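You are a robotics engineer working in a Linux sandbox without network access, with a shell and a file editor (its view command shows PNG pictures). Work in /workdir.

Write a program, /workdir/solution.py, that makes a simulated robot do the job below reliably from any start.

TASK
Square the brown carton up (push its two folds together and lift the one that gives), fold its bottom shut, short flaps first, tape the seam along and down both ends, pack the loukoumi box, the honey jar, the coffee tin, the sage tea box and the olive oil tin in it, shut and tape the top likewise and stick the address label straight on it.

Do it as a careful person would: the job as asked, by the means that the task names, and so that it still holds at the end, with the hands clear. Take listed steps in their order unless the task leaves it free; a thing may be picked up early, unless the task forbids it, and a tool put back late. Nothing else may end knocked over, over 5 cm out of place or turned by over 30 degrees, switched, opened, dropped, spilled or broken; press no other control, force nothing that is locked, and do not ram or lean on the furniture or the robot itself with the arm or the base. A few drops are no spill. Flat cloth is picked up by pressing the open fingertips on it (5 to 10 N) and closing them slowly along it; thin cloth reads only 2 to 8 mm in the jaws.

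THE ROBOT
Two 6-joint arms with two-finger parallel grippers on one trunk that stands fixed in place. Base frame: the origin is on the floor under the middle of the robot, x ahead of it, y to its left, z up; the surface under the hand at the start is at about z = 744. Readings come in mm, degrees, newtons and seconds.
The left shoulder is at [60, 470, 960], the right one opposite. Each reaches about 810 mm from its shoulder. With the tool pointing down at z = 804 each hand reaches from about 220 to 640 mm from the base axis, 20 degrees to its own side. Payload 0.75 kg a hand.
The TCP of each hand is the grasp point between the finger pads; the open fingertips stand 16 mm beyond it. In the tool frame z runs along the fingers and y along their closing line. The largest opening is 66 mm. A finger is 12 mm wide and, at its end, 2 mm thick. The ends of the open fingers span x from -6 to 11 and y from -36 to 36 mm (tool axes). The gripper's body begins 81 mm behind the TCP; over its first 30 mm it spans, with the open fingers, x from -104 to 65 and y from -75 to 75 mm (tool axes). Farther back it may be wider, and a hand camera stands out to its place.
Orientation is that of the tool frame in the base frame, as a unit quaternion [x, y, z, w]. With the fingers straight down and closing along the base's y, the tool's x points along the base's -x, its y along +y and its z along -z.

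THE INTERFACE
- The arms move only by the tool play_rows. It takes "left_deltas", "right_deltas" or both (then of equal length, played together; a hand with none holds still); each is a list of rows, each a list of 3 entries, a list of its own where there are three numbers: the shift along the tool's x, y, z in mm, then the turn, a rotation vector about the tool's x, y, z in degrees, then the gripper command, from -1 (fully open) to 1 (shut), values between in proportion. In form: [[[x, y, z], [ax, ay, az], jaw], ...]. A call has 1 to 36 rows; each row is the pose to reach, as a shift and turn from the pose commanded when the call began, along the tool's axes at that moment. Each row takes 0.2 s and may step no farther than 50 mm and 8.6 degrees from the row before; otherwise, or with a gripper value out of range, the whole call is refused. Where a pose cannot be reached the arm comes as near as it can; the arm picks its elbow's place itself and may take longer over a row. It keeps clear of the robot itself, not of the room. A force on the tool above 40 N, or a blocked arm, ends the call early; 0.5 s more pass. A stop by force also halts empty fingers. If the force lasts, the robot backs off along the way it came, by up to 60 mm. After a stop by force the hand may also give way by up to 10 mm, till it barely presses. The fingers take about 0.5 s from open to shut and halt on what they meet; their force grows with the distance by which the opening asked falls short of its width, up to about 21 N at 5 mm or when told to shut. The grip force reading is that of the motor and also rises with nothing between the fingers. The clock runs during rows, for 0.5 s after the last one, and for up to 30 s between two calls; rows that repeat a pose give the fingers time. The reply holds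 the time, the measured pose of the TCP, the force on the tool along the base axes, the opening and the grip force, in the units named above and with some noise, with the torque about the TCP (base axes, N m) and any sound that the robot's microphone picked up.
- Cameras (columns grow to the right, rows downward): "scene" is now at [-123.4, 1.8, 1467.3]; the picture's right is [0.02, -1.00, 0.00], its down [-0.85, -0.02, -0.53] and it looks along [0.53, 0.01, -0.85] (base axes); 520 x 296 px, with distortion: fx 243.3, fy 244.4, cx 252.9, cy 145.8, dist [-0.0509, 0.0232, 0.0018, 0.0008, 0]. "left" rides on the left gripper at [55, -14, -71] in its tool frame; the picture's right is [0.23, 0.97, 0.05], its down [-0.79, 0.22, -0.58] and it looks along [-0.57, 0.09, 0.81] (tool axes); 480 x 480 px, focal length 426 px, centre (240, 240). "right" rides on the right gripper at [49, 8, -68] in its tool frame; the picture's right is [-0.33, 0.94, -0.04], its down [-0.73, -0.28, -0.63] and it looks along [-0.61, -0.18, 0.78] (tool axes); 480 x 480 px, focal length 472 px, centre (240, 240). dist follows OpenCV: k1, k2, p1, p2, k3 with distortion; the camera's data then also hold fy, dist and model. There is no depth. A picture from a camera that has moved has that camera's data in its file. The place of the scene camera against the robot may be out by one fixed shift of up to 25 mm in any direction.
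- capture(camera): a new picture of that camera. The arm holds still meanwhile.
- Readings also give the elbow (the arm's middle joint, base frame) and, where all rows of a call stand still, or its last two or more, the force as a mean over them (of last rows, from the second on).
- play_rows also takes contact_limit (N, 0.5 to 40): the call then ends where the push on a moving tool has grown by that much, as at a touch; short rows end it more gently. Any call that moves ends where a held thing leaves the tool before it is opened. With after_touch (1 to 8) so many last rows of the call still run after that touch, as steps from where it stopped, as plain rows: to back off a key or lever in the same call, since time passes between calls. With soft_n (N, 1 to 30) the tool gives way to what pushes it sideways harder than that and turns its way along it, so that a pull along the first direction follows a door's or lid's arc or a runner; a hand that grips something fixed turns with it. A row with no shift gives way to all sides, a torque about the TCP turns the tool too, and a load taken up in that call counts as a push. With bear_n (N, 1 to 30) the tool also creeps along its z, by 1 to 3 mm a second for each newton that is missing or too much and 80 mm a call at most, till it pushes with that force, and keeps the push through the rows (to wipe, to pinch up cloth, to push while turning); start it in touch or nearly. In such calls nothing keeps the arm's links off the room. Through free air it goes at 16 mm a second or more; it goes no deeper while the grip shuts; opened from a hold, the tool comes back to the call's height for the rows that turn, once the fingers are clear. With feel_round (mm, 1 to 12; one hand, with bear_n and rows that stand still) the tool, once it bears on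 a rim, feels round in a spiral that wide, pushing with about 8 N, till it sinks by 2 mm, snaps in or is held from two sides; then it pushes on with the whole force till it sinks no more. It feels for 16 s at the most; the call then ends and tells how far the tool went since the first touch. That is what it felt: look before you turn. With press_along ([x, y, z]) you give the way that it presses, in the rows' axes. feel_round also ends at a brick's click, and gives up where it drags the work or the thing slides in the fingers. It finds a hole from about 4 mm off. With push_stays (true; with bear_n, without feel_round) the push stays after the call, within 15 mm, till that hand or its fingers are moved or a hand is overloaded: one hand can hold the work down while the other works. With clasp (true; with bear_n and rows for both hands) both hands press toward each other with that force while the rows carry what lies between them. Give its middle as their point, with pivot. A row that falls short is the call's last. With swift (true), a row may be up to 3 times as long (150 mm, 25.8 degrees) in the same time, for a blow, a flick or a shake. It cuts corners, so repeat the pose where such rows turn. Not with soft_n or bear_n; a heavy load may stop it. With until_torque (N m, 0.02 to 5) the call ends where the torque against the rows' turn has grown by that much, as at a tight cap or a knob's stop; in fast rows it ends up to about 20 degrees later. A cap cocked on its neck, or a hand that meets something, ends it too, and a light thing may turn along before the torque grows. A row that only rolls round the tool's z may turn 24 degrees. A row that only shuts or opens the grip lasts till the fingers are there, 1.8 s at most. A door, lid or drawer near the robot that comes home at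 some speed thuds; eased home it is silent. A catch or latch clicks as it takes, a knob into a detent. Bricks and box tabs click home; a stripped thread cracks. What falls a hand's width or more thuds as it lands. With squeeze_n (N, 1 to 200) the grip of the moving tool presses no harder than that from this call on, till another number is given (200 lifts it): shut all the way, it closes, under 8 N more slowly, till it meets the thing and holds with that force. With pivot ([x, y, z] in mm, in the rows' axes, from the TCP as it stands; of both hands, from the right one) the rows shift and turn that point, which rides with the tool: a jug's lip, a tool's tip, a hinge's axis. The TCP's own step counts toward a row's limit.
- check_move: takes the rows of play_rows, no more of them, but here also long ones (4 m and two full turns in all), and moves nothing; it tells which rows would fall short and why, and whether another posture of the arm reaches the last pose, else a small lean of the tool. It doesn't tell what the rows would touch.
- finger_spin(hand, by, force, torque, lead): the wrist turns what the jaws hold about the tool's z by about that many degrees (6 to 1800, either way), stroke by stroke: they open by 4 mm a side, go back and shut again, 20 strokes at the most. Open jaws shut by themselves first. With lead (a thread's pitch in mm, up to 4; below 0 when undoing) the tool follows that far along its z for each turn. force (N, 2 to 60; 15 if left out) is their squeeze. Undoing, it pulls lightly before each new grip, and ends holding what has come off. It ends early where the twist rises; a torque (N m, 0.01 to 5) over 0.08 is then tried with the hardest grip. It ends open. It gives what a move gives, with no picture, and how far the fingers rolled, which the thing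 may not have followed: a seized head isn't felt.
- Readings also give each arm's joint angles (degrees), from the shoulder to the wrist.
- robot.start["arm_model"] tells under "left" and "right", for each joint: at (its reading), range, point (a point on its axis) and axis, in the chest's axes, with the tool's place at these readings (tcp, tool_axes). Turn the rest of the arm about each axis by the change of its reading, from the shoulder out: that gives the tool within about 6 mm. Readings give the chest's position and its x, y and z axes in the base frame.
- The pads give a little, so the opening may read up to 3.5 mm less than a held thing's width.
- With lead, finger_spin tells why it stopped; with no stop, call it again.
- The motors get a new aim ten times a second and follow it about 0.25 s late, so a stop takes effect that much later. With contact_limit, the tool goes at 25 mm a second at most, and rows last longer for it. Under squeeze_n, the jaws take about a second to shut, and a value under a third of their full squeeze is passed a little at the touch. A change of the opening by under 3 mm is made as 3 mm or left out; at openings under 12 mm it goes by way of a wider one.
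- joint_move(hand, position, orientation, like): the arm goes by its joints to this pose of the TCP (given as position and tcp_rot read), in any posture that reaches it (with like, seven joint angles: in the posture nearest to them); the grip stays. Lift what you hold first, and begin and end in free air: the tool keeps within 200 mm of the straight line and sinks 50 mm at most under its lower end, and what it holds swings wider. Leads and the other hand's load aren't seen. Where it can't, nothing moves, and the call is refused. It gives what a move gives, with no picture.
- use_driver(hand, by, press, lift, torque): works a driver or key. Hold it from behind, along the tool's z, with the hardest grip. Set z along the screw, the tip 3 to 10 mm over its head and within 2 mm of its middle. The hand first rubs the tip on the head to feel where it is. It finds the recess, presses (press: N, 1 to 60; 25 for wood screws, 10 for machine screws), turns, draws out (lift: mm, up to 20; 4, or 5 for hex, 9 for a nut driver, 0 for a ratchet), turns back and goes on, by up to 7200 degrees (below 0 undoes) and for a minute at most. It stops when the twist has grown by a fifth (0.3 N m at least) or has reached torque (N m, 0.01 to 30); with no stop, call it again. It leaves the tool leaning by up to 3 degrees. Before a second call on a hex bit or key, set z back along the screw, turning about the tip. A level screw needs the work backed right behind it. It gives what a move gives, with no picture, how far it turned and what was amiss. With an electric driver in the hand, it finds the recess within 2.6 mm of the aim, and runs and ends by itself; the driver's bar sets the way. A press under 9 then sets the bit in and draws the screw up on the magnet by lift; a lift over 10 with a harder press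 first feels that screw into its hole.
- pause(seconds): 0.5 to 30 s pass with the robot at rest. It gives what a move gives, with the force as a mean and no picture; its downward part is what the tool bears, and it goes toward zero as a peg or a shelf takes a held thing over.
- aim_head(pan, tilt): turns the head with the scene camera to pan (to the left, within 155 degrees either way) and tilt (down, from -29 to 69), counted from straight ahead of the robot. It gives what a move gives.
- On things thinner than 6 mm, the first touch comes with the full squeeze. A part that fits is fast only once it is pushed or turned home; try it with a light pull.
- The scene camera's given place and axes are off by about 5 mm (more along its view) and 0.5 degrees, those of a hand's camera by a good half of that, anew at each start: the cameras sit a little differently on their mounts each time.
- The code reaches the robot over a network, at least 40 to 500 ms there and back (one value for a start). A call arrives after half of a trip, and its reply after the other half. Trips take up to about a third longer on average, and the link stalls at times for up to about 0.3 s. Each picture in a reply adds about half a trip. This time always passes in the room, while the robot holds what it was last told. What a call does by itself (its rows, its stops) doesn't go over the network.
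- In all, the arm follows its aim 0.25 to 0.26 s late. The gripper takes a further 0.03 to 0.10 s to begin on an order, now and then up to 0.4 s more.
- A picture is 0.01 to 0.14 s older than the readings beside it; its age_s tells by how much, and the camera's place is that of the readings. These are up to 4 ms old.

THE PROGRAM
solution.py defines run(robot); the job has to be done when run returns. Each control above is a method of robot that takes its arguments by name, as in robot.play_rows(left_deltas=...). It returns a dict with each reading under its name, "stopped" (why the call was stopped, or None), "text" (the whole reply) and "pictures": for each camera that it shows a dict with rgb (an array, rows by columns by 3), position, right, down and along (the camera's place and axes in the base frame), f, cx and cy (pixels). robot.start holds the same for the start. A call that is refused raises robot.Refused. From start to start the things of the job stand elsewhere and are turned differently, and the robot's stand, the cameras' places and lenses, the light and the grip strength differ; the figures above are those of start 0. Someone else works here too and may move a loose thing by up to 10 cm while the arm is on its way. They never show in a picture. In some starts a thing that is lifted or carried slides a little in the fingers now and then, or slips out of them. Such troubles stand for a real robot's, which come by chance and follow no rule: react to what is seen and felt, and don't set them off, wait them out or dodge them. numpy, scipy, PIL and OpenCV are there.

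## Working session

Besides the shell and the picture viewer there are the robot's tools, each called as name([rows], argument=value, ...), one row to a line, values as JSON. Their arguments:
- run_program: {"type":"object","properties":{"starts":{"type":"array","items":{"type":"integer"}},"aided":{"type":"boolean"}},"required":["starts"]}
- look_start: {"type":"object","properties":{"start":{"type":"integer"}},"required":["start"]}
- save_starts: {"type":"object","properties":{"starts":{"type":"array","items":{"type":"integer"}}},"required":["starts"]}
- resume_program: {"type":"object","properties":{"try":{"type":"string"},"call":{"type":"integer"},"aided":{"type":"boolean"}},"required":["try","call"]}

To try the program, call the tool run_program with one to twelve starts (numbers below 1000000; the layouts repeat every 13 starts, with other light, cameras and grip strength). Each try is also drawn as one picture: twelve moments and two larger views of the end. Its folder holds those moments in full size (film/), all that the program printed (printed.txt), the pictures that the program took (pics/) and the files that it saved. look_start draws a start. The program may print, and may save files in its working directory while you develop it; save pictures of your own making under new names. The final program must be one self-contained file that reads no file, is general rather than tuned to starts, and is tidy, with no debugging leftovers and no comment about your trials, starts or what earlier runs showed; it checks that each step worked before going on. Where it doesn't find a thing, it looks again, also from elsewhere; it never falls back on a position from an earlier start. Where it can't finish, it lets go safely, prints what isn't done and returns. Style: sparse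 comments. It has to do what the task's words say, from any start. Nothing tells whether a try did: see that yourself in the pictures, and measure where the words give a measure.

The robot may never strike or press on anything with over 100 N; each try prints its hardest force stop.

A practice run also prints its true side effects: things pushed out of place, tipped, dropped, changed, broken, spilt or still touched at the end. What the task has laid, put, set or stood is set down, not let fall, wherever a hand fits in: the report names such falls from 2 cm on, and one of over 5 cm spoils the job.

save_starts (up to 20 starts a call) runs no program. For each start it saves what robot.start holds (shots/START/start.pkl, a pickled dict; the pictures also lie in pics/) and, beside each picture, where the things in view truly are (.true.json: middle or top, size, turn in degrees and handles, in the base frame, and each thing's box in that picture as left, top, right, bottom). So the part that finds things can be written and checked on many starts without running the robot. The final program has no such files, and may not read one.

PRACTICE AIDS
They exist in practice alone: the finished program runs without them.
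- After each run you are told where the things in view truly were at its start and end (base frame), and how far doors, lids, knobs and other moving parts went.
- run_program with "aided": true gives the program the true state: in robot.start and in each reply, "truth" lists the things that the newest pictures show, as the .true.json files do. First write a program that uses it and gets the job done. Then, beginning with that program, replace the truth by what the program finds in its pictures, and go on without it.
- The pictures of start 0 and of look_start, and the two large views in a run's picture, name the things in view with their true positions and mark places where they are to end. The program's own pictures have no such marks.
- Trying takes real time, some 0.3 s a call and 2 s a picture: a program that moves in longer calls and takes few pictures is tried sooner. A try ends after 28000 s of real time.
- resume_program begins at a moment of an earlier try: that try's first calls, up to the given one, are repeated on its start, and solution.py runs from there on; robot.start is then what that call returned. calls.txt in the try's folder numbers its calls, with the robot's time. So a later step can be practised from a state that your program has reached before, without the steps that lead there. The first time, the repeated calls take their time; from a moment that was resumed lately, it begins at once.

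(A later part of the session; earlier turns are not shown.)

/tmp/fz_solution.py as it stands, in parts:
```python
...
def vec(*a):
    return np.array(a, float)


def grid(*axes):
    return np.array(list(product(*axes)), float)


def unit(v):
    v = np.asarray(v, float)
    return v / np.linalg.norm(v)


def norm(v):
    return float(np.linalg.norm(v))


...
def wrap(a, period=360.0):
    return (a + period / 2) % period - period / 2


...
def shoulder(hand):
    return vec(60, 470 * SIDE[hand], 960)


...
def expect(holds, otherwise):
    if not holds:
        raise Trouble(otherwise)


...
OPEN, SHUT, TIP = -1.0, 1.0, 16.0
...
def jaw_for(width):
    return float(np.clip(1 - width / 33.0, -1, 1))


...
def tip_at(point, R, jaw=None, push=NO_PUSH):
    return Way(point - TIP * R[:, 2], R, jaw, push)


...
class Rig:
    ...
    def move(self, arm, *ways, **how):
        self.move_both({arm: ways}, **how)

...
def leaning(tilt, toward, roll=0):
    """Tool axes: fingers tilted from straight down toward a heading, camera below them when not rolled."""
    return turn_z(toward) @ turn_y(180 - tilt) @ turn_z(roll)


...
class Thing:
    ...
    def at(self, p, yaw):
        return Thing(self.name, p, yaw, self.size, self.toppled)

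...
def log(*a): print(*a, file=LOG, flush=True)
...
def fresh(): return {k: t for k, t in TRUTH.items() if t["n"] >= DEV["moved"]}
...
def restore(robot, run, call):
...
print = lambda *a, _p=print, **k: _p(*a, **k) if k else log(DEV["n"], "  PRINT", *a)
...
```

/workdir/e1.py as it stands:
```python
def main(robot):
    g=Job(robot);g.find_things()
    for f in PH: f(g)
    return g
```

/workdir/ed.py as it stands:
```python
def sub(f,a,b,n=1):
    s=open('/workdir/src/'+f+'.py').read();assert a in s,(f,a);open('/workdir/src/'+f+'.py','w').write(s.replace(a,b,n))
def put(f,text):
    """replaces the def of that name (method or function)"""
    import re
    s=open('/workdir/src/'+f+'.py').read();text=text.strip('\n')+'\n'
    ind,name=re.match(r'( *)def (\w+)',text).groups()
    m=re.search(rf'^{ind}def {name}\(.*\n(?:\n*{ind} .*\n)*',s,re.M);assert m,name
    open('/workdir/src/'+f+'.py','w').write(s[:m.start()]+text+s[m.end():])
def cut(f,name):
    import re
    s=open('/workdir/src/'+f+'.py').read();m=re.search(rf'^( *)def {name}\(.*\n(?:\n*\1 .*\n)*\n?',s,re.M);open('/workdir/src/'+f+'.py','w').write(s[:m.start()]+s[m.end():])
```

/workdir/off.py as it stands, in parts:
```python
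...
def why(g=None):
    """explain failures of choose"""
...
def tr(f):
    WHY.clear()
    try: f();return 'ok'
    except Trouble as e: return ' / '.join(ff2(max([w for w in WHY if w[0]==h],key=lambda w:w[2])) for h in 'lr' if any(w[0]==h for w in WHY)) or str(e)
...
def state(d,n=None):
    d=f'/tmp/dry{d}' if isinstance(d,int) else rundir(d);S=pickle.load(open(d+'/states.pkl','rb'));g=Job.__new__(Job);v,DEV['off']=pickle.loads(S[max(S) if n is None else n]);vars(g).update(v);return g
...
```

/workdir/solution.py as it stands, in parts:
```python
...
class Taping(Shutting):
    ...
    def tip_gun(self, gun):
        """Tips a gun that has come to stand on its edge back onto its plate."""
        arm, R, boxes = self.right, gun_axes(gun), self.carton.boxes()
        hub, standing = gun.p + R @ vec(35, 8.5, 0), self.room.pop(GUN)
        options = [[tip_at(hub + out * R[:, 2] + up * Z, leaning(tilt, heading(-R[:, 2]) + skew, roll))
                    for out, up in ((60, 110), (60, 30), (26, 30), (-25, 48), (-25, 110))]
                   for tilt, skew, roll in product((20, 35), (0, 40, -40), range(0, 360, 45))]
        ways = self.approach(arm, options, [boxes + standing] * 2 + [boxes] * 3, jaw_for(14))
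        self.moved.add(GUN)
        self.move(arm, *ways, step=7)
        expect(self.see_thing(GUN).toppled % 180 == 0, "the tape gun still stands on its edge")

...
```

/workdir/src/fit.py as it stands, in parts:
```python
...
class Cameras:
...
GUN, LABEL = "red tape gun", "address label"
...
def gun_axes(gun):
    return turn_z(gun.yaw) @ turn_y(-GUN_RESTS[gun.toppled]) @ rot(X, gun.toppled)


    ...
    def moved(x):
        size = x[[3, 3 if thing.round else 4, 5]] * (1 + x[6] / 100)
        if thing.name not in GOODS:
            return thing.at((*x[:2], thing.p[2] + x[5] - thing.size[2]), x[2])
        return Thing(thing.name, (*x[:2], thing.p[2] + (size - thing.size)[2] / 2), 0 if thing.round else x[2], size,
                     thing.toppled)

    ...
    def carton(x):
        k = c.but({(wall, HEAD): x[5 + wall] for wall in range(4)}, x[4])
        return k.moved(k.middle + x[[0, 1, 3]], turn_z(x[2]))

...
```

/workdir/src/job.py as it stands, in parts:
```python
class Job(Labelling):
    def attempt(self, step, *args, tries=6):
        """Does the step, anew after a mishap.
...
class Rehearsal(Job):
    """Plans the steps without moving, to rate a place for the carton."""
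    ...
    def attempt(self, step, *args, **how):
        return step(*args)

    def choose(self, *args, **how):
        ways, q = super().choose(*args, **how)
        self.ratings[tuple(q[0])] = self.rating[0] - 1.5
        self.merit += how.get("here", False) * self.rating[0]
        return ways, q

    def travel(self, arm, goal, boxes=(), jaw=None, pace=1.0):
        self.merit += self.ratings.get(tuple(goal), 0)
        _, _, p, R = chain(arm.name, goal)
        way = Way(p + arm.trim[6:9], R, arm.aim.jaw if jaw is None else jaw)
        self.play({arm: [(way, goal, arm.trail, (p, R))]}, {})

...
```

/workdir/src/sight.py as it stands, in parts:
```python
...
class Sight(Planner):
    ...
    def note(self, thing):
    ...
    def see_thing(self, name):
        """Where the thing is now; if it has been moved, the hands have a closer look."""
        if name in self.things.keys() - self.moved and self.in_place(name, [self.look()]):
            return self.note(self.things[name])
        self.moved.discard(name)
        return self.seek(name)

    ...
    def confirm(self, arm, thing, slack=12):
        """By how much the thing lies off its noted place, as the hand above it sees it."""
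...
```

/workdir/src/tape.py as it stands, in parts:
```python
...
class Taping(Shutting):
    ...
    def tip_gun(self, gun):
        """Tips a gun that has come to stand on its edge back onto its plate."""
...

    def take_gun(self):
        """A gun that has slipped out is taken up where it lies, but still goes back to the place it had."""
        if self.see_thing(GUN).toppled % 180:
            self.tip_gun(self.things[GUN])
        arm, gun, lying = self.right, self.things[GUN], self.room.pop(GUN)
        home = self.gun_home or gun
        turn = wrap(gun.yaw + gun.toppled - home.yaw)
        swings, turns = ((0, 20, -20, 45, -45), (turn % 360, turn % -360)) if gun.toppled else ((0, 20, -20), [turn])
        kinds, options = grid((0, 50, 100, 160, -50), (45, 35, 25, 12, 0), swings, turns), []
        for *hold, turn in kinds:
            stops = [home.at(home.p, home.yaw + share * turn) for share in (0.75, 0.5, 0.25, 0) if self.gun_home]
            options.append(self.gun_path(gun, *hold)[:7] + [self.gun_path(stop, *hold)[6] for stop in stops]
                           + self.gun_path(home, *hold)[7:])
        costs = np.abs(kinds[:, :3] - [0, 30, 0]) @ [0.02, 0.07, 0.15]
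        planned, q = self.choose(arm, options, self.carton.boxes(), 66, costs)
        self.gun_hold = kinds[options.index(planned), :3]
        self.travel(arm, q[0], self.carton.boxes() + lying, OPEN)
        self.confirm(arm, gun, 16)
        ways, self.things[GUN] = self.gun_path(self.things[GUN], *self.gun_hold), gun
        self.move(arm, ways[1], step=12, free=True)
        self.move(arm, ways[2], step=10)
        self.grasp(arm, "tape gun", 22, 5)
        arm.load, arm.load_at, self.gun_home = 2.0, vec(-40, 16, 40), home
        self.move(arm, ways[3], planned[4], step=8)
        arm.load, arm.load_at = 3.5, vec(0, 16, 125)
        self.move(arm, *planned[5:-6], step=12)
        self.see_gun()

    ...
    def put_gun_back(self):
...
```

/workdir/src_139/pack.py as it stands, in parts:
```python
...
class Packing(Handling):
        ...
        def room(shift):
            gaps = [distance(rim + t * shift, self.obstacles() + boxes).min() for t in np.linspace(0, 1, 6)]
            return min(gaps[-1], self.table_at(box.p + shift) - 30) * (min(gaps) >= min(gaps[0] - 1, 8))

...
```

View /workdir/v/a.png

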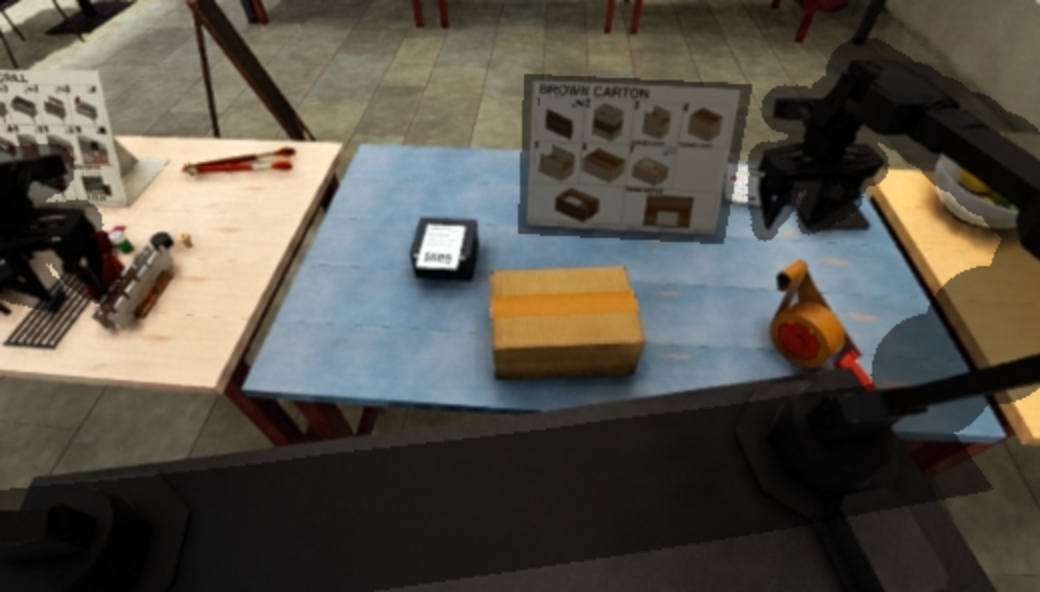

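```bash
cd /workdir && cat > t2.py <<'E'
from off import *
g=state('145:228',705)
why()
for p,yaw in (((275,-655),27),((265,-660),40),((250,-600),0),((230,-600),30),((230,-560),60),((300,-700),60),((260,-500),-20),((300,-450),-45),((240,-650),10)):
    r=Rehearsal(g,g.carton);t=g.gun_home;t=t.at(vec(*p,t.p[2]),yaw);r.note(t)
    print(p,yaw,tr(lambda:r.take_gun()))
E
python3 t2.py; cat > e4.py <<'E'
def main(robot):
    g=restore(robot,'145_start228',705)
    g.attempt(g.take_gun)
    g.put_gun_back();log('BACK',fresh().get(GUN))
    return g
E
./mk e4.py
```

```text
(275, -655) 27 r plat -22 2 27
(265, -660) 40 r plat -26 2 27
(250, -600) 0 r plat -42 2 26
(230, -600) 30 r plat -59 2 23
(230, -560) 60 r plat -42 2 27
(300, -700) 60 ok
(260, -500) -20 r lim 1 3 2
(300, -450) -45 r plat -10 2 38
(240, -650) 10 r plat -51 2 23
```

```bash
cd /workdir && sed -n '1,60p' src/square.py; cat src/motion.py | sed -n '1,216p'
```

```text
# ---------------------------------------------------------------- squaring up

# Opening, lift of the right fold and push between the folds.
UNFOLDING = [(2, 0, 0), *[(2, lift, 8) for lift in (0, 0.7, 1.4, 2.1, 2.8, 16)], (12, 0, 15), (17, 0, 15), (26, 0, 8),
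             (38, 0, 4), (52, 0, 3), (66, 0, 3), (80, 0, 3), (90, 0, 2)]
GIVEN = 11


class Squaring(Sight):
    vigour = 2

    def plan_drag(self, goal):
        c, high = self.carton.flat, 95 + 110 * sind(self.carton.opening)
        steps = [(0, high, 0, 0), (0, 10, 0, 0), (0, 0, 7, 0), (0, 0, 7, 5),
                 (1, 0, 7, 5), (1, 0, 7, 0), (1, 10, 0, 0), (1, high, 0, 0)]

        def path(arm, n, *lean):
            a, b = (vec(*(k.middle + k.R @ vec(-20 - 135 * arm.side, n, 0))[:2], self.table + 11.5) for k in (c, goal))
            R = [turn_z(t * wrap(goal.yaw - c.yaw)) @ leaning(*lean) for t in (0, 1)]
            return [tip_at(a + 1.1 * t * (b - a) + up * Z, R[t], push=pull * (b - a) / (norm(b - a) + 5) - press * Z)
                    for t, up, press, pull in steps]

        kinds = grid((0, -35, -90), (0, 20, 40, 55), range(0, 360, 30), (0, 180))
        return {arm: self.choose(arm, [path(arm, *kind) for kind in kinds], touched(c.boxes(), 40), 66,
                                 kinds @ [-0.03, 0.05, 0, 0], least=-2, mate=False) for arm in self.arms}

    def drag(self, goal):
        """Slides the carton, pressed flat under the fingertips of both hands."""
        paths = self.start_both(self.plan_drag(goal), self.carton.boxes(), OPEN)
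        self.check_carton()
        self.debug("goal", goal.middle, goal.yaw)
        self.move_both(paths, step=6, turn=2)
        self.carton = goal.but(opening=min(self.carton.opening, 9))
        self.see_carton(0.1 + 3 * self.carton.ajar)

    def plan_unfolding(self):
        """The fingers rest on the table so that their corners meet the folds at the height of the creases.

        A right fold that is in the air already is cradled between the fingers instead."""
        c, plans, vigour = self.carton, [], self.vigour
        a, b, _ = c.R.T

        def stage(slide, opening):
            k = c.but(opening=opening)
            return k.moved(k.middle + np.interp(opening, (50, 88), (0, slide)) * a)

        def stop(n, slide, lean, rise, opening, lift, push, out=0, up=0):
            tilt, rise = np.interp(opening, (50, 88), (25 + lean / 12, 46)), np.interp(opening, (50, 80), (0, rise))
            at = stage(slide, opening).p - (123 + 6.3 * (out > 0) - rise * cosd(opening) / sind(opening)) * a + n * b
            up += 9 * sind(tilt) - 1 + rise
            return tip_at(vec(*at[:2], self.table + up), rot(a, lean) @ leaning(tilt, c.yaw), jaw_for(2),
                          (push + vigour * (push > 10)) * a - 5 * (push > 5) * Z)

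        def ram(n, slide, tilt, roll, skew, opening, lift, push, out=0, up=0, press=0):
            p, along, *_ = stage(slide, opening).wall(RIGHT)
            R, gape = leaning(tilt, c.yaw + 180 + skew, roll), 8.1 / sind(tilt) - 4 + 5 * (opening > 45)
            at = p + 80 * along + n * b + (out + 8 * abs(sind(skew))) * a + (lift + up - 2) * Z
            if c.ajar and opening > 2:


# ---------------------------------------------------------------- motion

class Trouble(Exception):
    """A step did not work."""


def expect(holds, otherwise):
    if not holds:
        raise Trouble(otherwise)


SAG = vec(0, .17, .09, .75, .48, 1.5)          # degrees per N m of the arm's own weight
GIVE = vec(.7, .25, .2, .9, .7, 2.5)           # degrees per N m of outer load
RUB = vec(.12, .31, .39, .25, .25, .25)        # degrees by which a joint trails
RUB_LOAD = vec(0, .065, .03, 0, 0, 0)
OPEN, SHUT, TIP = -1.0, 1.0, 16.0
DOWN = frame(-Z, x=-X)
NO_PUSH = np.zeros(3)


def jaw_for(width):
    return float(np.clip(1 - width / 33.0, -1, 1))


class Way:
    """A waypoint: the TCP's true pose, the jaw command and the force to exert there."""

    def __init__(self, p, R, jaw=None, push=NO_PUSH):
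        self.p, self.R, self.jaw, self.push = np.asarray(p, float), R, jaw, np.asarray(push, float)


def tip_at(point, R, jaw=None, push=NO_PUSH):
    return Way(point - TIP * R[:, 2], R, jaw, push)


class Arm:
    adrift = False  # DEV
    def __init__(self, name, start):
        self.name, self.side = name, SIDE[name]
        self.trim = np.zeros(len(SPREAD))
        self.read(start)
        camera, (p, R) = View(start["pictures"][name]), self.told
        self.mount = R.T @ (camera.p - p), R.T @ camera.R
        self.aim, self.aim_q = Way(self.p, self.R, OPEN), self.q.copy()
        self.sent, self.adrift, self.gripped = self.told, True, False
        self.trail, self.bias, self.rub = np.zeros(6), np.zeros(6), RUB.copy()
        self.load, self.load_at, self.push_at, self.held = 0.0, np.zeros(3), np.zeros(3), []

    def read(self, reply):
        n = self.name
        q = np.delete(reply[n + "_joint angles"], 2)
        _, _, p, R = chain(n, q)
        self.told = vec(*reply[n + "_position"]), Rotation.from_quat(reply[n + "_tcp_rot"]).as_matrix()
        self.q = q + joint_step(n, q, np.r_[self.told[0] - p, logm(self.told[1] @ R.T)])
        self.true_q = self.q + joint_error(self.trim, own_weight(n, self.q))
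        _, _, p, self.R = chain(n, self.true_q)
        self.p = p + self.trim[6:9]
        self.force, self.width = vec(*reply[n + "_ft_force"]), reply[n + "_grip_width"]

    @property
    def tip(self):
        return self.p + TIP * self.R[:, 2]

    def solve(self, p, R, near=None, slack=1.0):
        """The posture for this pose that is nearest to near, if it is within the limits."""
        qs = postures(self.name, p - self.trim[6:9], R)
        if near is not None:
            qs = sorted(qs, key=lambda q: np.abs(wrap(q - near)).sum())[:1]
        qs = [q for q in qs if margin(q - self.trim[:6]) >= slack]
        return qs[0] if qs else None

    def learn(self, share):
        """Makes up from now on for a share of what the joints have just missed their aim by."""
        gap = np.r_[self.aim.p - self.p, logm(self.aim.R @ self.R.T)]
        miss = np.clip(joint_step(self.name, self.q, gap), -1.2, 1.2)
        self.bias = np.clip(self.bias + share / 2 * miss, -1.2, 1.2)
        self.rub = np.clip(self.rub + share / 2 * miss * self.trail, 0, 1.5)

    def command(self, q, way, trail):
        """The pose to ask for so that the soft joints come to rest at q."""
        weight = own_weight(self.name, q)
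        outer = torques(self.name, q, way.p + way.R @ self.load_at, -self.load * Z)
        outer -= torques(self.name, q, way.p + way.R @ self.push_at, way.push)
        asked = q - joint_error(self.trim, weight) - SAG * weight - GIVE * outer + self.bias
        asked += (self.rub + RUB_LOAD * np.abs(weight + outer)) * trail
        return chain(self.name, np.clip(asked, LIMITS[:, 0] + 0.3, LIMITS[:, 1] - 0.3))[2:]


def stop_of(reply):
    return reply["stopped"] or next((key for key in reply if "out of reach" in key), None)


class Rig:
    def __init__(self, robot):
        self.robot = robot
        self.left, self.right = Arm("left", robot.start), Arm("right", robot.start)
        self.arms = (self.left, self.right)

    def call(self, name, **args):
        try:
            reply = getattr(self.robot, name)(**args)
        except self.robot.Refused as why:
            raise Trouble(f"{name} was refused: {why}")
        for arm in self.arms if "left_position" in reply else ():
            arm.read(reply)
            if stop_of(reply):
                arm.sent, arm.adrift = arm.told, True
        return reply

    def jump(self, arm, p, R, q=None):
        """Goes by the joints, through free air."""
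        q = arm.solve(p, R) if q is None else q
        if q is None:
            raise Trouble(f"a place is out of the {arm.name} hand's reach")
        way = Way(p, R, arm.aim.jaw)
        trail = np.clip(arm.trail + (q - arm.aim_q) / 0.15, -1, 1)
        self.send(arm, (way, q, trail, arm.command(q, way, trail)))

    def send(self, arm, row):
        _, q, _, (p, R) = row
        reply = self.call("joint_move", hand=arm.name, position=p.tolist(), like=np.insert(q, 2, 0).tolist(),
                          orientation=Rotation.from_matrix(R).as_quat().tolist())
        if not stop_of(reply):
            arm.aim, arm.aim_q, arm.trail, arm.sent, arm.adrift = *row, False
        self.check(reply, [arm])

    def resume(self, arm):
        """A stop leaves the commanded pose known only roughly, till a move by the joints sets it."""
        if arm.adrift:
            with suppress(Trouble):
                self.jump(arm, arm.aim.p, arm.aim.R, arm.aim_q)

    def check(self, reply, arms):
        if stop_of(reply):
            for arm in arms:
                arm.aim, arm.aim_q = Way(arm.p, arm.R, arm.aim.jaw), arm.true_q
            raise Trouble(f"a move ended early ({stop_of(reply).split(';')[0]})")

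    def move(self, arm, *ways, **how):
        self.move_both({arm: ways}, **how)

    def move_both(self, paths, step=25.0, turn=6.0, free=False, **options):
        """Straight lines through the waypoints, which the hands reach together; free: they end touching nothing."""
        for arm in paths:
            self.resume(arm)
        rows = {arm: [(arm.aim, arm.aim_q, arm.trail, arm.sent)] for arm in paths}
        for k in range(max(map(len, paths.values()))):
            legs = {arm: (rows[arm][-1][0], ways[min(k, len(ways) - 1)]) for arm, ways in paths.items()}
            n = max(max(norm(b.p - a.p) / step, norm(logm(a.R.T @ b.R)) / turn, norm(b.push - a.push) / 3, 1)
                    for a, b in legs.values())
            n = int(np.ceil(n - 1e-6))
            for arm, (a, b) in legs.items():
                spin = logm(a.R.T @ b.R)
                for t in np.arange(1, n + 1) / n:
                    way = Way(a.p + t * (b.p - a.p), a.R @ expm(t * spin), a.jaw if b.jaw is None else b.jaw,
                              a.push + t * (b.push - a.push))
                    _, before, trail, _ = rows[arm][-1]
                    q = arm.solve(way.p, way.R, before)
                    if q is None or np.abs(q - before).max() > 45:
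                        raise Trouble(f"a place is out of the {arm.name} hand's reach")
                    trail = np.clip(trail + (q - before) / 0.15, -1, 1)
                    rows[arm].append((way, q, trail, arm.command(q, way, trail)))
        self.play(rows, options)
        for arm in paths if free else ():
            arm.learn(0.85)

    def play(self, rows, options):
        k = 1
        while k < len(next(iter(rows.values()))):
            steps = [(r, r[k][3][0] - r[k - 1][3][0], logm(r[k - 1][3][1].T @ r[k][3][1])) for r in rows.values()]
            if all(norm(shift) < 48 and norm(turn) < 8.3 for _, shift, turn in steps):
                k += 1
                continue
            for r, shift, turn in steps:
                p, R = r[k - 1][3]
                r.insert(k, (*r[k][:3], (p + shift / 2, R @ expm(turn / 2))))
        total, first = len(next(iter(rows.values()))), 1
        while first < total:
            end = first + 1
            while end < min(total, first + 36) and all(
                    norm(logm(arm.sent[1].T @ r[end][3][1])) < 150 for arm, r in rows.items()):
                end += 1
            deltas = {}
            for arm, r in rows.items():
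                p0, R0 = arm.sent
                deltas[arm.name + "_deltas"] = [[(R0.T @ (p - p0)).tolist(), logm(R0.T @ R).tolist(), way.jaw]
                                                for way, _, _, (p, R) in r[first:end]]
            resting = {arm: (arm.aim, arm.aim_q, arm.trail, arm.sent) for arm in self.arms if not arm.adrift}
            reply = self.call("play_rows", **deltas, **options)
            gave = re.search(r"row (\d+).*held thing left", reply["stopped"] or "")
            if gave and not any(arm.gripped for arm in rows):
                # A flap that gives way between the fingers ends the call like a lost load.
                end = min(end, first + int(gave[1]))
                for arm, row in {**resting, **{arm: r[end - 1] for arm, r in rows.items()}}.items():
                    self.send(arm, row)
            else:
                for arm, r in rows.items():
                    arm.aim, arm.aim_q, arm.trail, sent = r[end - 1]
                    arm.sent = arm.told if stop_of(reply) else sent
                self.check(reply, rows)
            first = end

    def jaws(self, arm, jaw, rows=3, **options):
        arm.gripped = False
        self.move(arm, *[Way(arm.aim.p, arm.aim.R, jaw, arm.aim.push)] * rows, **options)

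    def grasp(self, arm, name, width, slack, squeeze=200):
        self.jaws(arm, SHUT, 7, squeeze_n=squeeze)
        expect(abs(arm.width - width) < slack, f"missed the {name}")
        arm.gripped = True

    def look(self, arm=None):
        camera = arm.name if arm else "scene"
        return View(self.call("capture", camera=camera)["pictures"][camera], arm)
```

```bash
cd /workdir && python3 - <<'E'
from ed import *
sub('tape','''    def take_gun(self):
        """A gun that has slipped out is taken up where it lies, but still goes back to the place it had."""
        if self.see_thing(GUN).toppled % 180:
            self.tip_gun(self.things[GUN])
        arm, gun, lying = self.right, self.things[GUN], self.room.pop(GUN)
        home = self.gun_home or gun
        turn = wrap(gun.yaw + gun.toppled - home.yaw)
''','''    def draw_gun(self, gun):
        """Draws a gun by its hub toward its place, or else to a handy distance from the shoulder."""
        arm, boxes, out = self.right, self.carton.boxes(), (gun.p - shoulder("right")) * [1, 1, 0]
        hub = gun.p + gun_axes(gun) @ vec(35, -5 if gun.toppled else 8.5, 0) + 25 * Z
        shift = (self.gun_home.p - gun.p if self.gun_home else 350 * unit(out) - out) * [1, 1, 0]
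        steps = (0, 70, 0, 0), (0, 8, 0, 0), (0, 0, 8, 0), (0, 0, 8, 5), (1, 0, 8, 5), (1, 0, 8, 0), (1, 70, 0, 0)
        kinds = grid((0, 20, 35), range(0, 360, 45), (0, 180))
        options = [[tip_at(hub + t * shift + up * Z, leaning(*kind), jaw_for(14 if pull else 40),
                           pull * unit(shift) - press * Z) for t, up, press, pull in steps] for kind in kinds]
        ways, q = self.choose(arm, options, boxes, 40, 0.05 * kinds[:, 0])
        self.moved.add(self.note(gun).name)
        self.travel(arm, q[0], boxes, jaw_for(40))
        self.move(arm, *ways, step=6)

    def plan_gun(self, gun):
        """A gun that has slipped out is taken up where it lies, but still goes back to the place it had."""
        home = self.gun_home or gun
        turn = wrap(gun.yaw + gun.toppled - home.yaw)
''')
sub('tape','''        planned, q = self.choose(arm, options, self.carton.boxes(), 66, costs)
        self.gun_hold = kinds[options.index(planned), :3]
        self.travel(arm, q[0], self.carton.boxes() + lying, OPEN)
        self.confirm(arm, gun, 16)
''','''        del self.room[GUN]
        planned, q = self.choose(self.right, options, self.carton.boxes(), 66, costs)
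        self.gun_hold = kinds[options.index(planned), :3]
        return planned, q

    def take_gun(self):
        if self.see_thing(GUN).toppled % 180:
            self.tip_gun(self.things[GUN])
        try:
            planned, q = self.plan_gun(self.things[GUN])
        except Trouble:
            self.draw_gun(self.things[GUN])
            planned, q = self.plan_gun(self.see_thing(GUN))
        arm, gun = self.right, self.note(self.things[GUN])
        self.travel(arm, q[0], self.carton.boxes() + self.room.pop(GUN), OPEN)
        self.confirm(arm, gun, 16)
''')
sub('tape','arm.load, arm.load_at, self.gun_home = 2.0, vec(-40, 16, 40), home','arm.load, arm.load_at, self.gun_home = 2.0, vec(-40, 16, 40), self.gun_home or gun')
E
sed -i 's/r.take_gun()))/r.take_gun()),tr(lambda:r.draw_gun(t)))/' t2.py; sed -i 's/print(p,yaw,tr(lambda:r.take_gun()),tr/r.room.pop(GUN);print(p,yaw,tr/' t2.py; python3 t2.py; ./mk e4.py; for s in 0 1 2 3 4 5 6 7 8 9 10 11 12; do grep -h "T .* red tape gun" $(ls -d runs/*_start$s | tail -1)/log.txt 2>/dev/null| head -1; done
```

```text
(275, -655) 27 ok
(265, -660) 40 ok
(250, -600) 0 ok
(230, -600) 30 ok
(230, -560) 60 ok
(300, -700) 60 ok
(260, -500) -20 ok
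(300, -450) -45 ok
(240, -650) 10 ok
   T 549 red tape gun 648 -554 777 0.83/93 err -1 5 0 tilt 0
   T 123 red tape gun 408 -598 761 0.90/100 None
   T 153 red tape gun 436 -572 763 0.70/89 err 0 1 4 tilt 0
   T 139 red tape gun 577 -520 774 0.76/80 None
```

```bash
cd /workdir && python3 - <<'E'
from ed import *
sub('tape','''        shift = (self.gun_home.p - gun.p if self.gun_home else 350 * unit(out) - out) * [1, 1, 0]
''','''        shift = (self.gun_home.p - gun.p) * [1, 1, 0] if self.gun_home else max(340 - norm(out), 0) * unit(out)
        expect(norm(shift) > 20, "there is no room to take the tape gun")
''')
sub('tape','toward its place, or else to a handy distance from the shoulder.','toward its place, or away from the shoulder if that is too near.')
E
./mk e4.py
```

```text
(no output)
```

resume_program(try="145_start228", call=705, aided=true)

```text
start 228: the program ran to its end; ended at 1706 s after 63 calls; force stops 0; side effects: none; picture: runs/146_start228/film.png
truly, at the start (base frame, mm): loukoumi box middle [457.0, -18.0, 758.0], turned -104.0 degrees; brown carton inside top [324.0, -199.0, 824.0], turned -94.0 degrees; honey jar middle [342.0, 134.0, 773.0], turned -47.0 degrees; coffee tin middle [450.0, 245.0, 779.0], turned -13.0 degrees; sage tea box middle [356.0, 223.0, 776.0], turned 66.0 degrees; olive oil tin middle [518.0, 182.0, 779.0], turned -124.0 degrees; address label middle [563.0, 23.0, 816.0], turned -103.0 degrees; brown carton left wall middle [371.0, -162.0, 749.0], turned to 2.0 degrees (shut 90.0, open 0.0); brown carton left bottom flap middle [284.0, -156.0, 749.0], turned to 0.0 degrees (shut 90.0, open 0.0); brown carton front bottom flap middle [277.0, -195.0, 742.0], turned to 0.0 degrees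 (shut 90.0, open 0.0); brown carton left top flap middle [459.0, -169.0, 749.0], turned to 0.0 degrees (shut 90.0, open 0.0); brown carton front top flap middle [460.0, -209.0, 742.0], turned to 0.0 degrees (shut 90.0, open 0.0); brown carton back wall middle [356.0, -362.0, 752.0], turned to 178.0 degrees (shut 90.0, open 0.0); brown carton back bottom flap middle [265.0, -355.0, 752.0], turned to 0.0 degrees (shut 90.0, open 0.0); brown carton back top flap middle [448.0, -369.0, 752.0], turned to 0.0 degrees (shut 90.0, open 0.0); label feeder middle [588.0, 18.0, 778.0], turned -103.0 degrees
truly, at the end (base frame, mm): brown carton middle [442.0, -184.0, 793.0], turned -96.0 degrees; address label middle [563.0, 23.0, 816.0], turned -103.0 degrees; red tape gun middle [348.0, -620.0, 769.0], turned 27.0 degrees; notched rail middle [584.0, 620.0, 771.0], turned -13.0 degrees; notched rail middle [592.0, 652.0, 771.0], turned -13.0 degrees; brown carton right top flap middle [352.0, -257.0, 840.0], turned to 90.0 degrees (shut 90.0, open 0.0); wind shield middle [599.0, 685.0, 784.0], turned -13.0 degrees; slotted rack middle [592.0, 652.0, 750.0], turned -13.0 degrees; notebook middle [666.0, -881.0, 747.0], turned -97.0 degrees
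truly, parts that move: brown carton left wall turns from 90 (shut) to 0 (open) degrees: 2 at the start, 2 to 99.2 on the way, 89.4 at the end; brown carton left bottom flap turns from 90 (shut) to 0 (open) degrees: 0 at the start, 0 to 118.3 on the way, 89.7 at the end; brown carton front bottom flap turns from 90 (shut) to 0 (open) degrees: 0 at the start, -4.7 to 90.3 on the way, 90 at the end; brown carton left top flap turns from 90 (shut) to 0 (open) degrees: 0 at the start, 0 to 99.9 on the way, 90 at the end; brown carton front top flap turns from 90 (shut) to 0 (open) degrees: 0 at the start, -1.2 to 90.3 on the way, 90.3 at the end; brown carton back wall turns from 90 (shut) to 0 (open) degrees: 178 at the start, 80.8 to 178 on the way, 90.6 at the end; brown carton back bottom flap turns from 90 (shut) to 0 (open) degrees: 0 at the start, -13.2 to 90.3 on the way, 90 at the end; brown carton back top flap turns from 90 (shut) to 0 (open) degrees: 0 at the start, -8.8 to 90.3 on the way, 90.3 at the end
```

```bash
cd /workdir; ./lg 146:228 | cut -c1-170 | head -90
```

```text
706 pic scene
== 706 seek red tape gun 1808s
707 pic scene
 chose r 1 of 270 score -0.2 gap 79.6 tilt 21 toward 168 [-13 -15 130 -1 86 18]
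708 r p [234 -512 952] e [-0.1 0.8 0.5] [-0.1 0.5 0.2] q [-13 -15 131 -1 89 23] F [4 -2 2] w 66.1
709 pic right
 chose r 0 of 270 score -0.8 gap 66.4 tilt 20 toward 124 [-54 -19 132 1 86 -57]
710 r p [160 -603 955] e [-1 -0.3 -0.8] [0.3 -0 -0.6] q [-55 -18 133 1 88 -53] F [5 -6 1] w 66.1
711 pic right
 chose r 0 of 1 score -0.5 gap 166.9 tilt 0 toward -180 [-2 -16 111 0 85 -2]
712 r p [332 -481 1040] e [1.5 -0.7 0.3] [-0 0.1 -0.1] q [-3 -16 112 0 88 2] F [-8 0 -4] w 66.1
 T 712 red tape gun 251 -611 793 toppled 307 58 98 y27 0.04/125 0.66/125 None
 chose r 21 of 48 score -1.1 gap 20.4 tilt 20 toward -103 [-17 -10 132 -23 59 -37]
713 r p [256 -537 922] e [-0.6 -1.4 0.1] [0 0.1 -0.4] q [-1 -20 141 -21 68 -18] F [8 -1 1] w 14.0
714 r p [295 -611 921] e [-0.2 0.5 -0.7] [-0.1 0.1 -0 ] q [-17 -10 132 -23 62 -32] F [-1 -0 -7] w 14.0
== 714 seek red tape gun 1840s
 chose r 0 of 1 score -0.3 gap 166.9 tilt 0 toward -180 [-2 -16 111 0 85 -2]
715 r p [329 -479 1039] e [-1.3 0.9 -1.1] [0.2 -0.1 0.2] q [-3 -17 112 0 87 2] F [-0 -0 -6] w 65.8
716 pic scene
 chose r 1 of 270 score -0.2 gap 82.7 tilt 22 toward 169 [-16 -11 127 -2 86 16]
717 r p [244 -528 952] e [-0.8 -0.7 0.7] [-0 0.1 0.2] q [-16 -12 128 -2 89 20] F [2 -0 3] w 65.8
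718 pic right
 chose r 0 of 270 score -0.7 gap 66.5 tilt 19 toward 125 [-54 -16 130 0 85 -56]
719 r p [169 -614 956] e [0.3 2.6 -0.2] [0.1 0.5 0.2] q [-54 -16 131 0 88 -52] F [4 -6 2] w 65.8
720 pic right
 chose r 0 of 1 score -0.5 gap 166.9 tilt 0 toward -180 [-2 -16 111 0 85 -2]
721 r p [332 -478 1043] e [2.2 2.2 3.2] [-0 -0.5 -0.1] q [-2 -16 111 0 88 2] F [-4 0 -6] w 65.8
 T 721 red tape gun 258 -626 793 toppled 307 58 98 y22 0.33/103 0.61/124 None
721 PRINT Once more, as the tape gun still stands on its edge.
== 721 let_go 1860s
722 l p [329 481 1039] e [-0.5 1.5 -1.3] [-0.3 -0.2 0.4] q [-2 -17 113 0 83 -1] F [1 0 -2] w 65.8
723 r p [332 -477 1043] e [2.3 2.5 3.2] [-0 -0.5 -0.2] q [-2 -16 111 0 88 3] F [-3 0 -4] w 65.8
 chose l 3 of 270 score -6.0 gap 31.9 tilt 3 toward -17 [63 32 43 -2 103 -36]
724 l p [304 25 1062] e [0.6 1.4 -1.6] [0.1 -0 -0.2] q [63 32 44 -2 100 -35] F [-7 15 -7] w 65.8
725 pic left
 chose r 6 of 270 score -3.0 gap 33.7 tilt 75 toward 50 [-22 -34 149 83 68 71]
726 r p [324 -377 1065] e [0.3 0.4 -0.4] [-0.2 0 -0 ] q [-22 -34 150 83 70 75] F [2 2 3] w 65.8
727 pic right
 chose l 0 of 1 score -0.7 gap 166.8 tilt 0 toward -180 [-2 -17 112 0 85 -2]
728 l p [330 481 1041] e [0.3 1.1 0.9] [-0.3 -0.1 0.3] q [-2 -17 112 1 83 -1] F [8 -0 4] w 65.8
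 chose r 0 of 1 score -0.8 gap 27.1 tilt 0 toward -180 [-2 -16 111 0 85 -2]
729 r p [329 -480 1040] e [-0.8 -0.3 -0.3] [0.2 0.1 -0.1] q [-3 -17 112 0 88 2] F [2 0 4] w 65.8
730 pic scene
 C 730 (367 -174 796) y-95 t0 o91 H[88 79 88 82] 0.87/713 0.95/53 err (-1 -1 0) y0.2 o1 H[-3 -11 -2 -8]
731 pic scene
 T 731 red tape gun 258 -626 793 toppled 307 58 98 y22 0.54/121 err 2 1 -1 tilt 90
 chose r 21 of 48 score -1.0 gap 20.4 tilt 20 toward -108 [-20 -6 128 -23 60 -35]
732 r p [270 -554 924] e [-0.9 -1.4 1.7] [0.1 0.1 -0.4] q [-5 -16 137 -21 68 -17] F [0 0 4] w 14.0
733 r p [300 -632 922] e [-2.4 -0.9 -0.4] [-0.2 0.4 -0.2] q [-21 -7 128 -23 63 -31] F [-0 -1 -7] w 14.0
== 733 seek red tape gun 1895s
 chose r 0 of 1 score -0.3 gap 166.9 tilt 0 toward -180 [-2 -16 111 0 85 -2]
734 r p [331 -482 1040] e [1.3 -1.7 -0.4] [-0.3 0.2 0.2] q [-3 -16 112 -0 88 1] F [-0 -1 -6] w 65.8
735 pic scene
 chose r 2 of 270 score -0.4 gap 87.8 tilt 20 toward 149 [-37 8 107 -2 84 12]
736 r p [294 -662 930] e [-2.2 -1.7 -1.4] [-0.3 0.1 -0.1] q [-38 8 108 -2 86 16] F [-7 6 -1] w 65.8
737 pic right
 chose r 1 of 270 score -0.7 gap 47.0 tilt 22 toward 100 [-65 7 108 6 86 -49]
738 r p [202 -726 937] e [0.1 2 0.8] [0.2 0.1 -0.1] q [-65 7 109 6 89 -44] F [2 -5 -2] w 65.8
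739 pic right
 chose r 0 of 1 score -0.6 gap 166.9 tilt 0 toward -180 [-2 -16 111 0 85 -2]
740 r p [328 -481 1041] e [-2.4 -1 1.4] [0.4 -0.1 -0.1] q [-3 -17 112 1 88 1] F [9 -1 4] w 65.8
 T 740 red tape gun 287 -759 773 0.90/56 0.90/56 None
 chose r 7 of 48 score -0.9 gap 79.2 tilt 0 toward 135 [-22 10 113 0 57 23]
741 r p [320 -749 884] e [-0.9 -1.7 0.4] [-0.4 0 -0.4] q [-47 13 109 -0 61 3] F [-6 8 0] w 39.9
742 r p [377 -645 814] e [3.9 2 0.5] [0 -0.2 0.7] q [-30 18 117 0 47 19] F [4 -7 7] w 27.3
743 r p [396 -603 881] e [0.9 1.7 -2.3] [-0 0.4 0.4] q [-22 10 113 -0 60 27] F [-1 0 -8] w 40.2
== 743 seek red tape gun 1938s
 chose r 0 of 1 score -0.3 gap 166.9 tilt 0 toward -180 [-2 -16 111 0 85 -2]
744 r p [331 -480 1037] e [1.2 0.5 -3.3] [-0 0.5 0.3] q [-3 -16 112 0 87 2] F [-1 -0 -5] w 66.1
745 pic scene
 chose r 1 of 270 score -0.2 gap 90.1 tilt 17 toward 160 [-13 1 117 2 79 17]
746 r p [329 -519 933] e [1.5 1.9 1.5] [-0.2 -0.2 0.2] q [-13 1 117 2 82 21] F [2 -1 4] w 66.1
747 pic right
 chose r 0 of 270 score -0.7 gap 81.6 tilt 24 toward 122 [-41 2 115 7 85 -49]
748 r p [270 -624 937] e [-0.8 -0.7 0.4] [0 0.3 -0.3] q [-42 2 116 7 88 -44] F [-7 6 -2] w 66.1
749 pic right
 chose r 0 of 1 score -0.5 gap 166.9 tilt 0 toward -180 [-2 -16 111 0 85 -2]
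750 r p [330 -479 1040] e [-0.4 1.2 -0.1] [0.4 -0.1 0.2] q [-3 -17 112 1 88 1] F [-0 -0 -4] w 66.1
 T 750 red tape gun 361 -614 773 0.49/98 0.78/115 None
 chose r 12 of 75 score -6.3 gap 17.4 tilt 0 toward 29 [-40 17 129 0 34 -68]
751 r p [283 -640 865] e [-1.1 -4.2 -0.2] [-0.3 -0.1 0 ] q [-38 -1 133 -0 51 -37] F [1 -1 4] w 66.1
752 pic right
753 pic scene
 conf 753 0 0 0 0.70/238 true -2 2 0
754 r p [285 -636 820] e [0.3 -0.3 -0.2] [-0.1 0.1 0.3] q [-37 6 135 -0 42 -37] F [1 -2 4] w 66.1
755 r p [285 -635 781] e [0.8 1.5 0.4] [-0.2 -0.1 0.1] q [-37 13 137 0 33 -36] F [3 -1 3] w 66.1
756 r p [285 -634 780] e [0.4 1.9 -0.3] [-0.1 -0.1 -0.1] q [-37 13 137 0 33 -36] F [1 -1 7] w 21.7
757 r p [284 -634 933] e [-0.4 2.1 -3.4] [0.1 0.6 0.3] q [-65 -18 148 59 52 -104] F [5 -8 -6] w 21.7
758 r p [300 -666 1027] e [-0.6 1.9 0.5] [0.2 -0.1 0 ] q [-40 -9 107 0 85 -64] F [-7 6 -8] w 21.7
759 pic scene
```

```bash
cd /workdir && ./lg 146:228 | tail -4 | cut -c1-250; python3 - <<'E'
from ed import *
sub('tape','(26, 30), (-25, 48), (-25, 110))','(26, 30), (-38, 48), (-38, 110))')
E
./mk e1.py && ./fuzz 42 43; ./mkf; awk 'length>120' solution.py; cp solution.py final_147.py; wc solution.py; python3 -m pyflakes solution.py
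```

```text
768 pic scene
 T 768 red tape gun 361 -617 774 0.83/118 err 0 0 2 tilt 0
BACK {'name': 'red tape gun', 'centre': [348.0, -620.0, 769.0], 'size': [307.0, 125.0, 58.0], 'yaw': 27.0, 'tilt': 0, 'foot_top_z': [740.0, 798.0], 'handles': [[272.0, -678.0, 769.0]], 'n': 768}
== 768 end 2009s
2730 solution.py
  2730  17691 136472 solution.py
python3.13: No module named pyflakes
```

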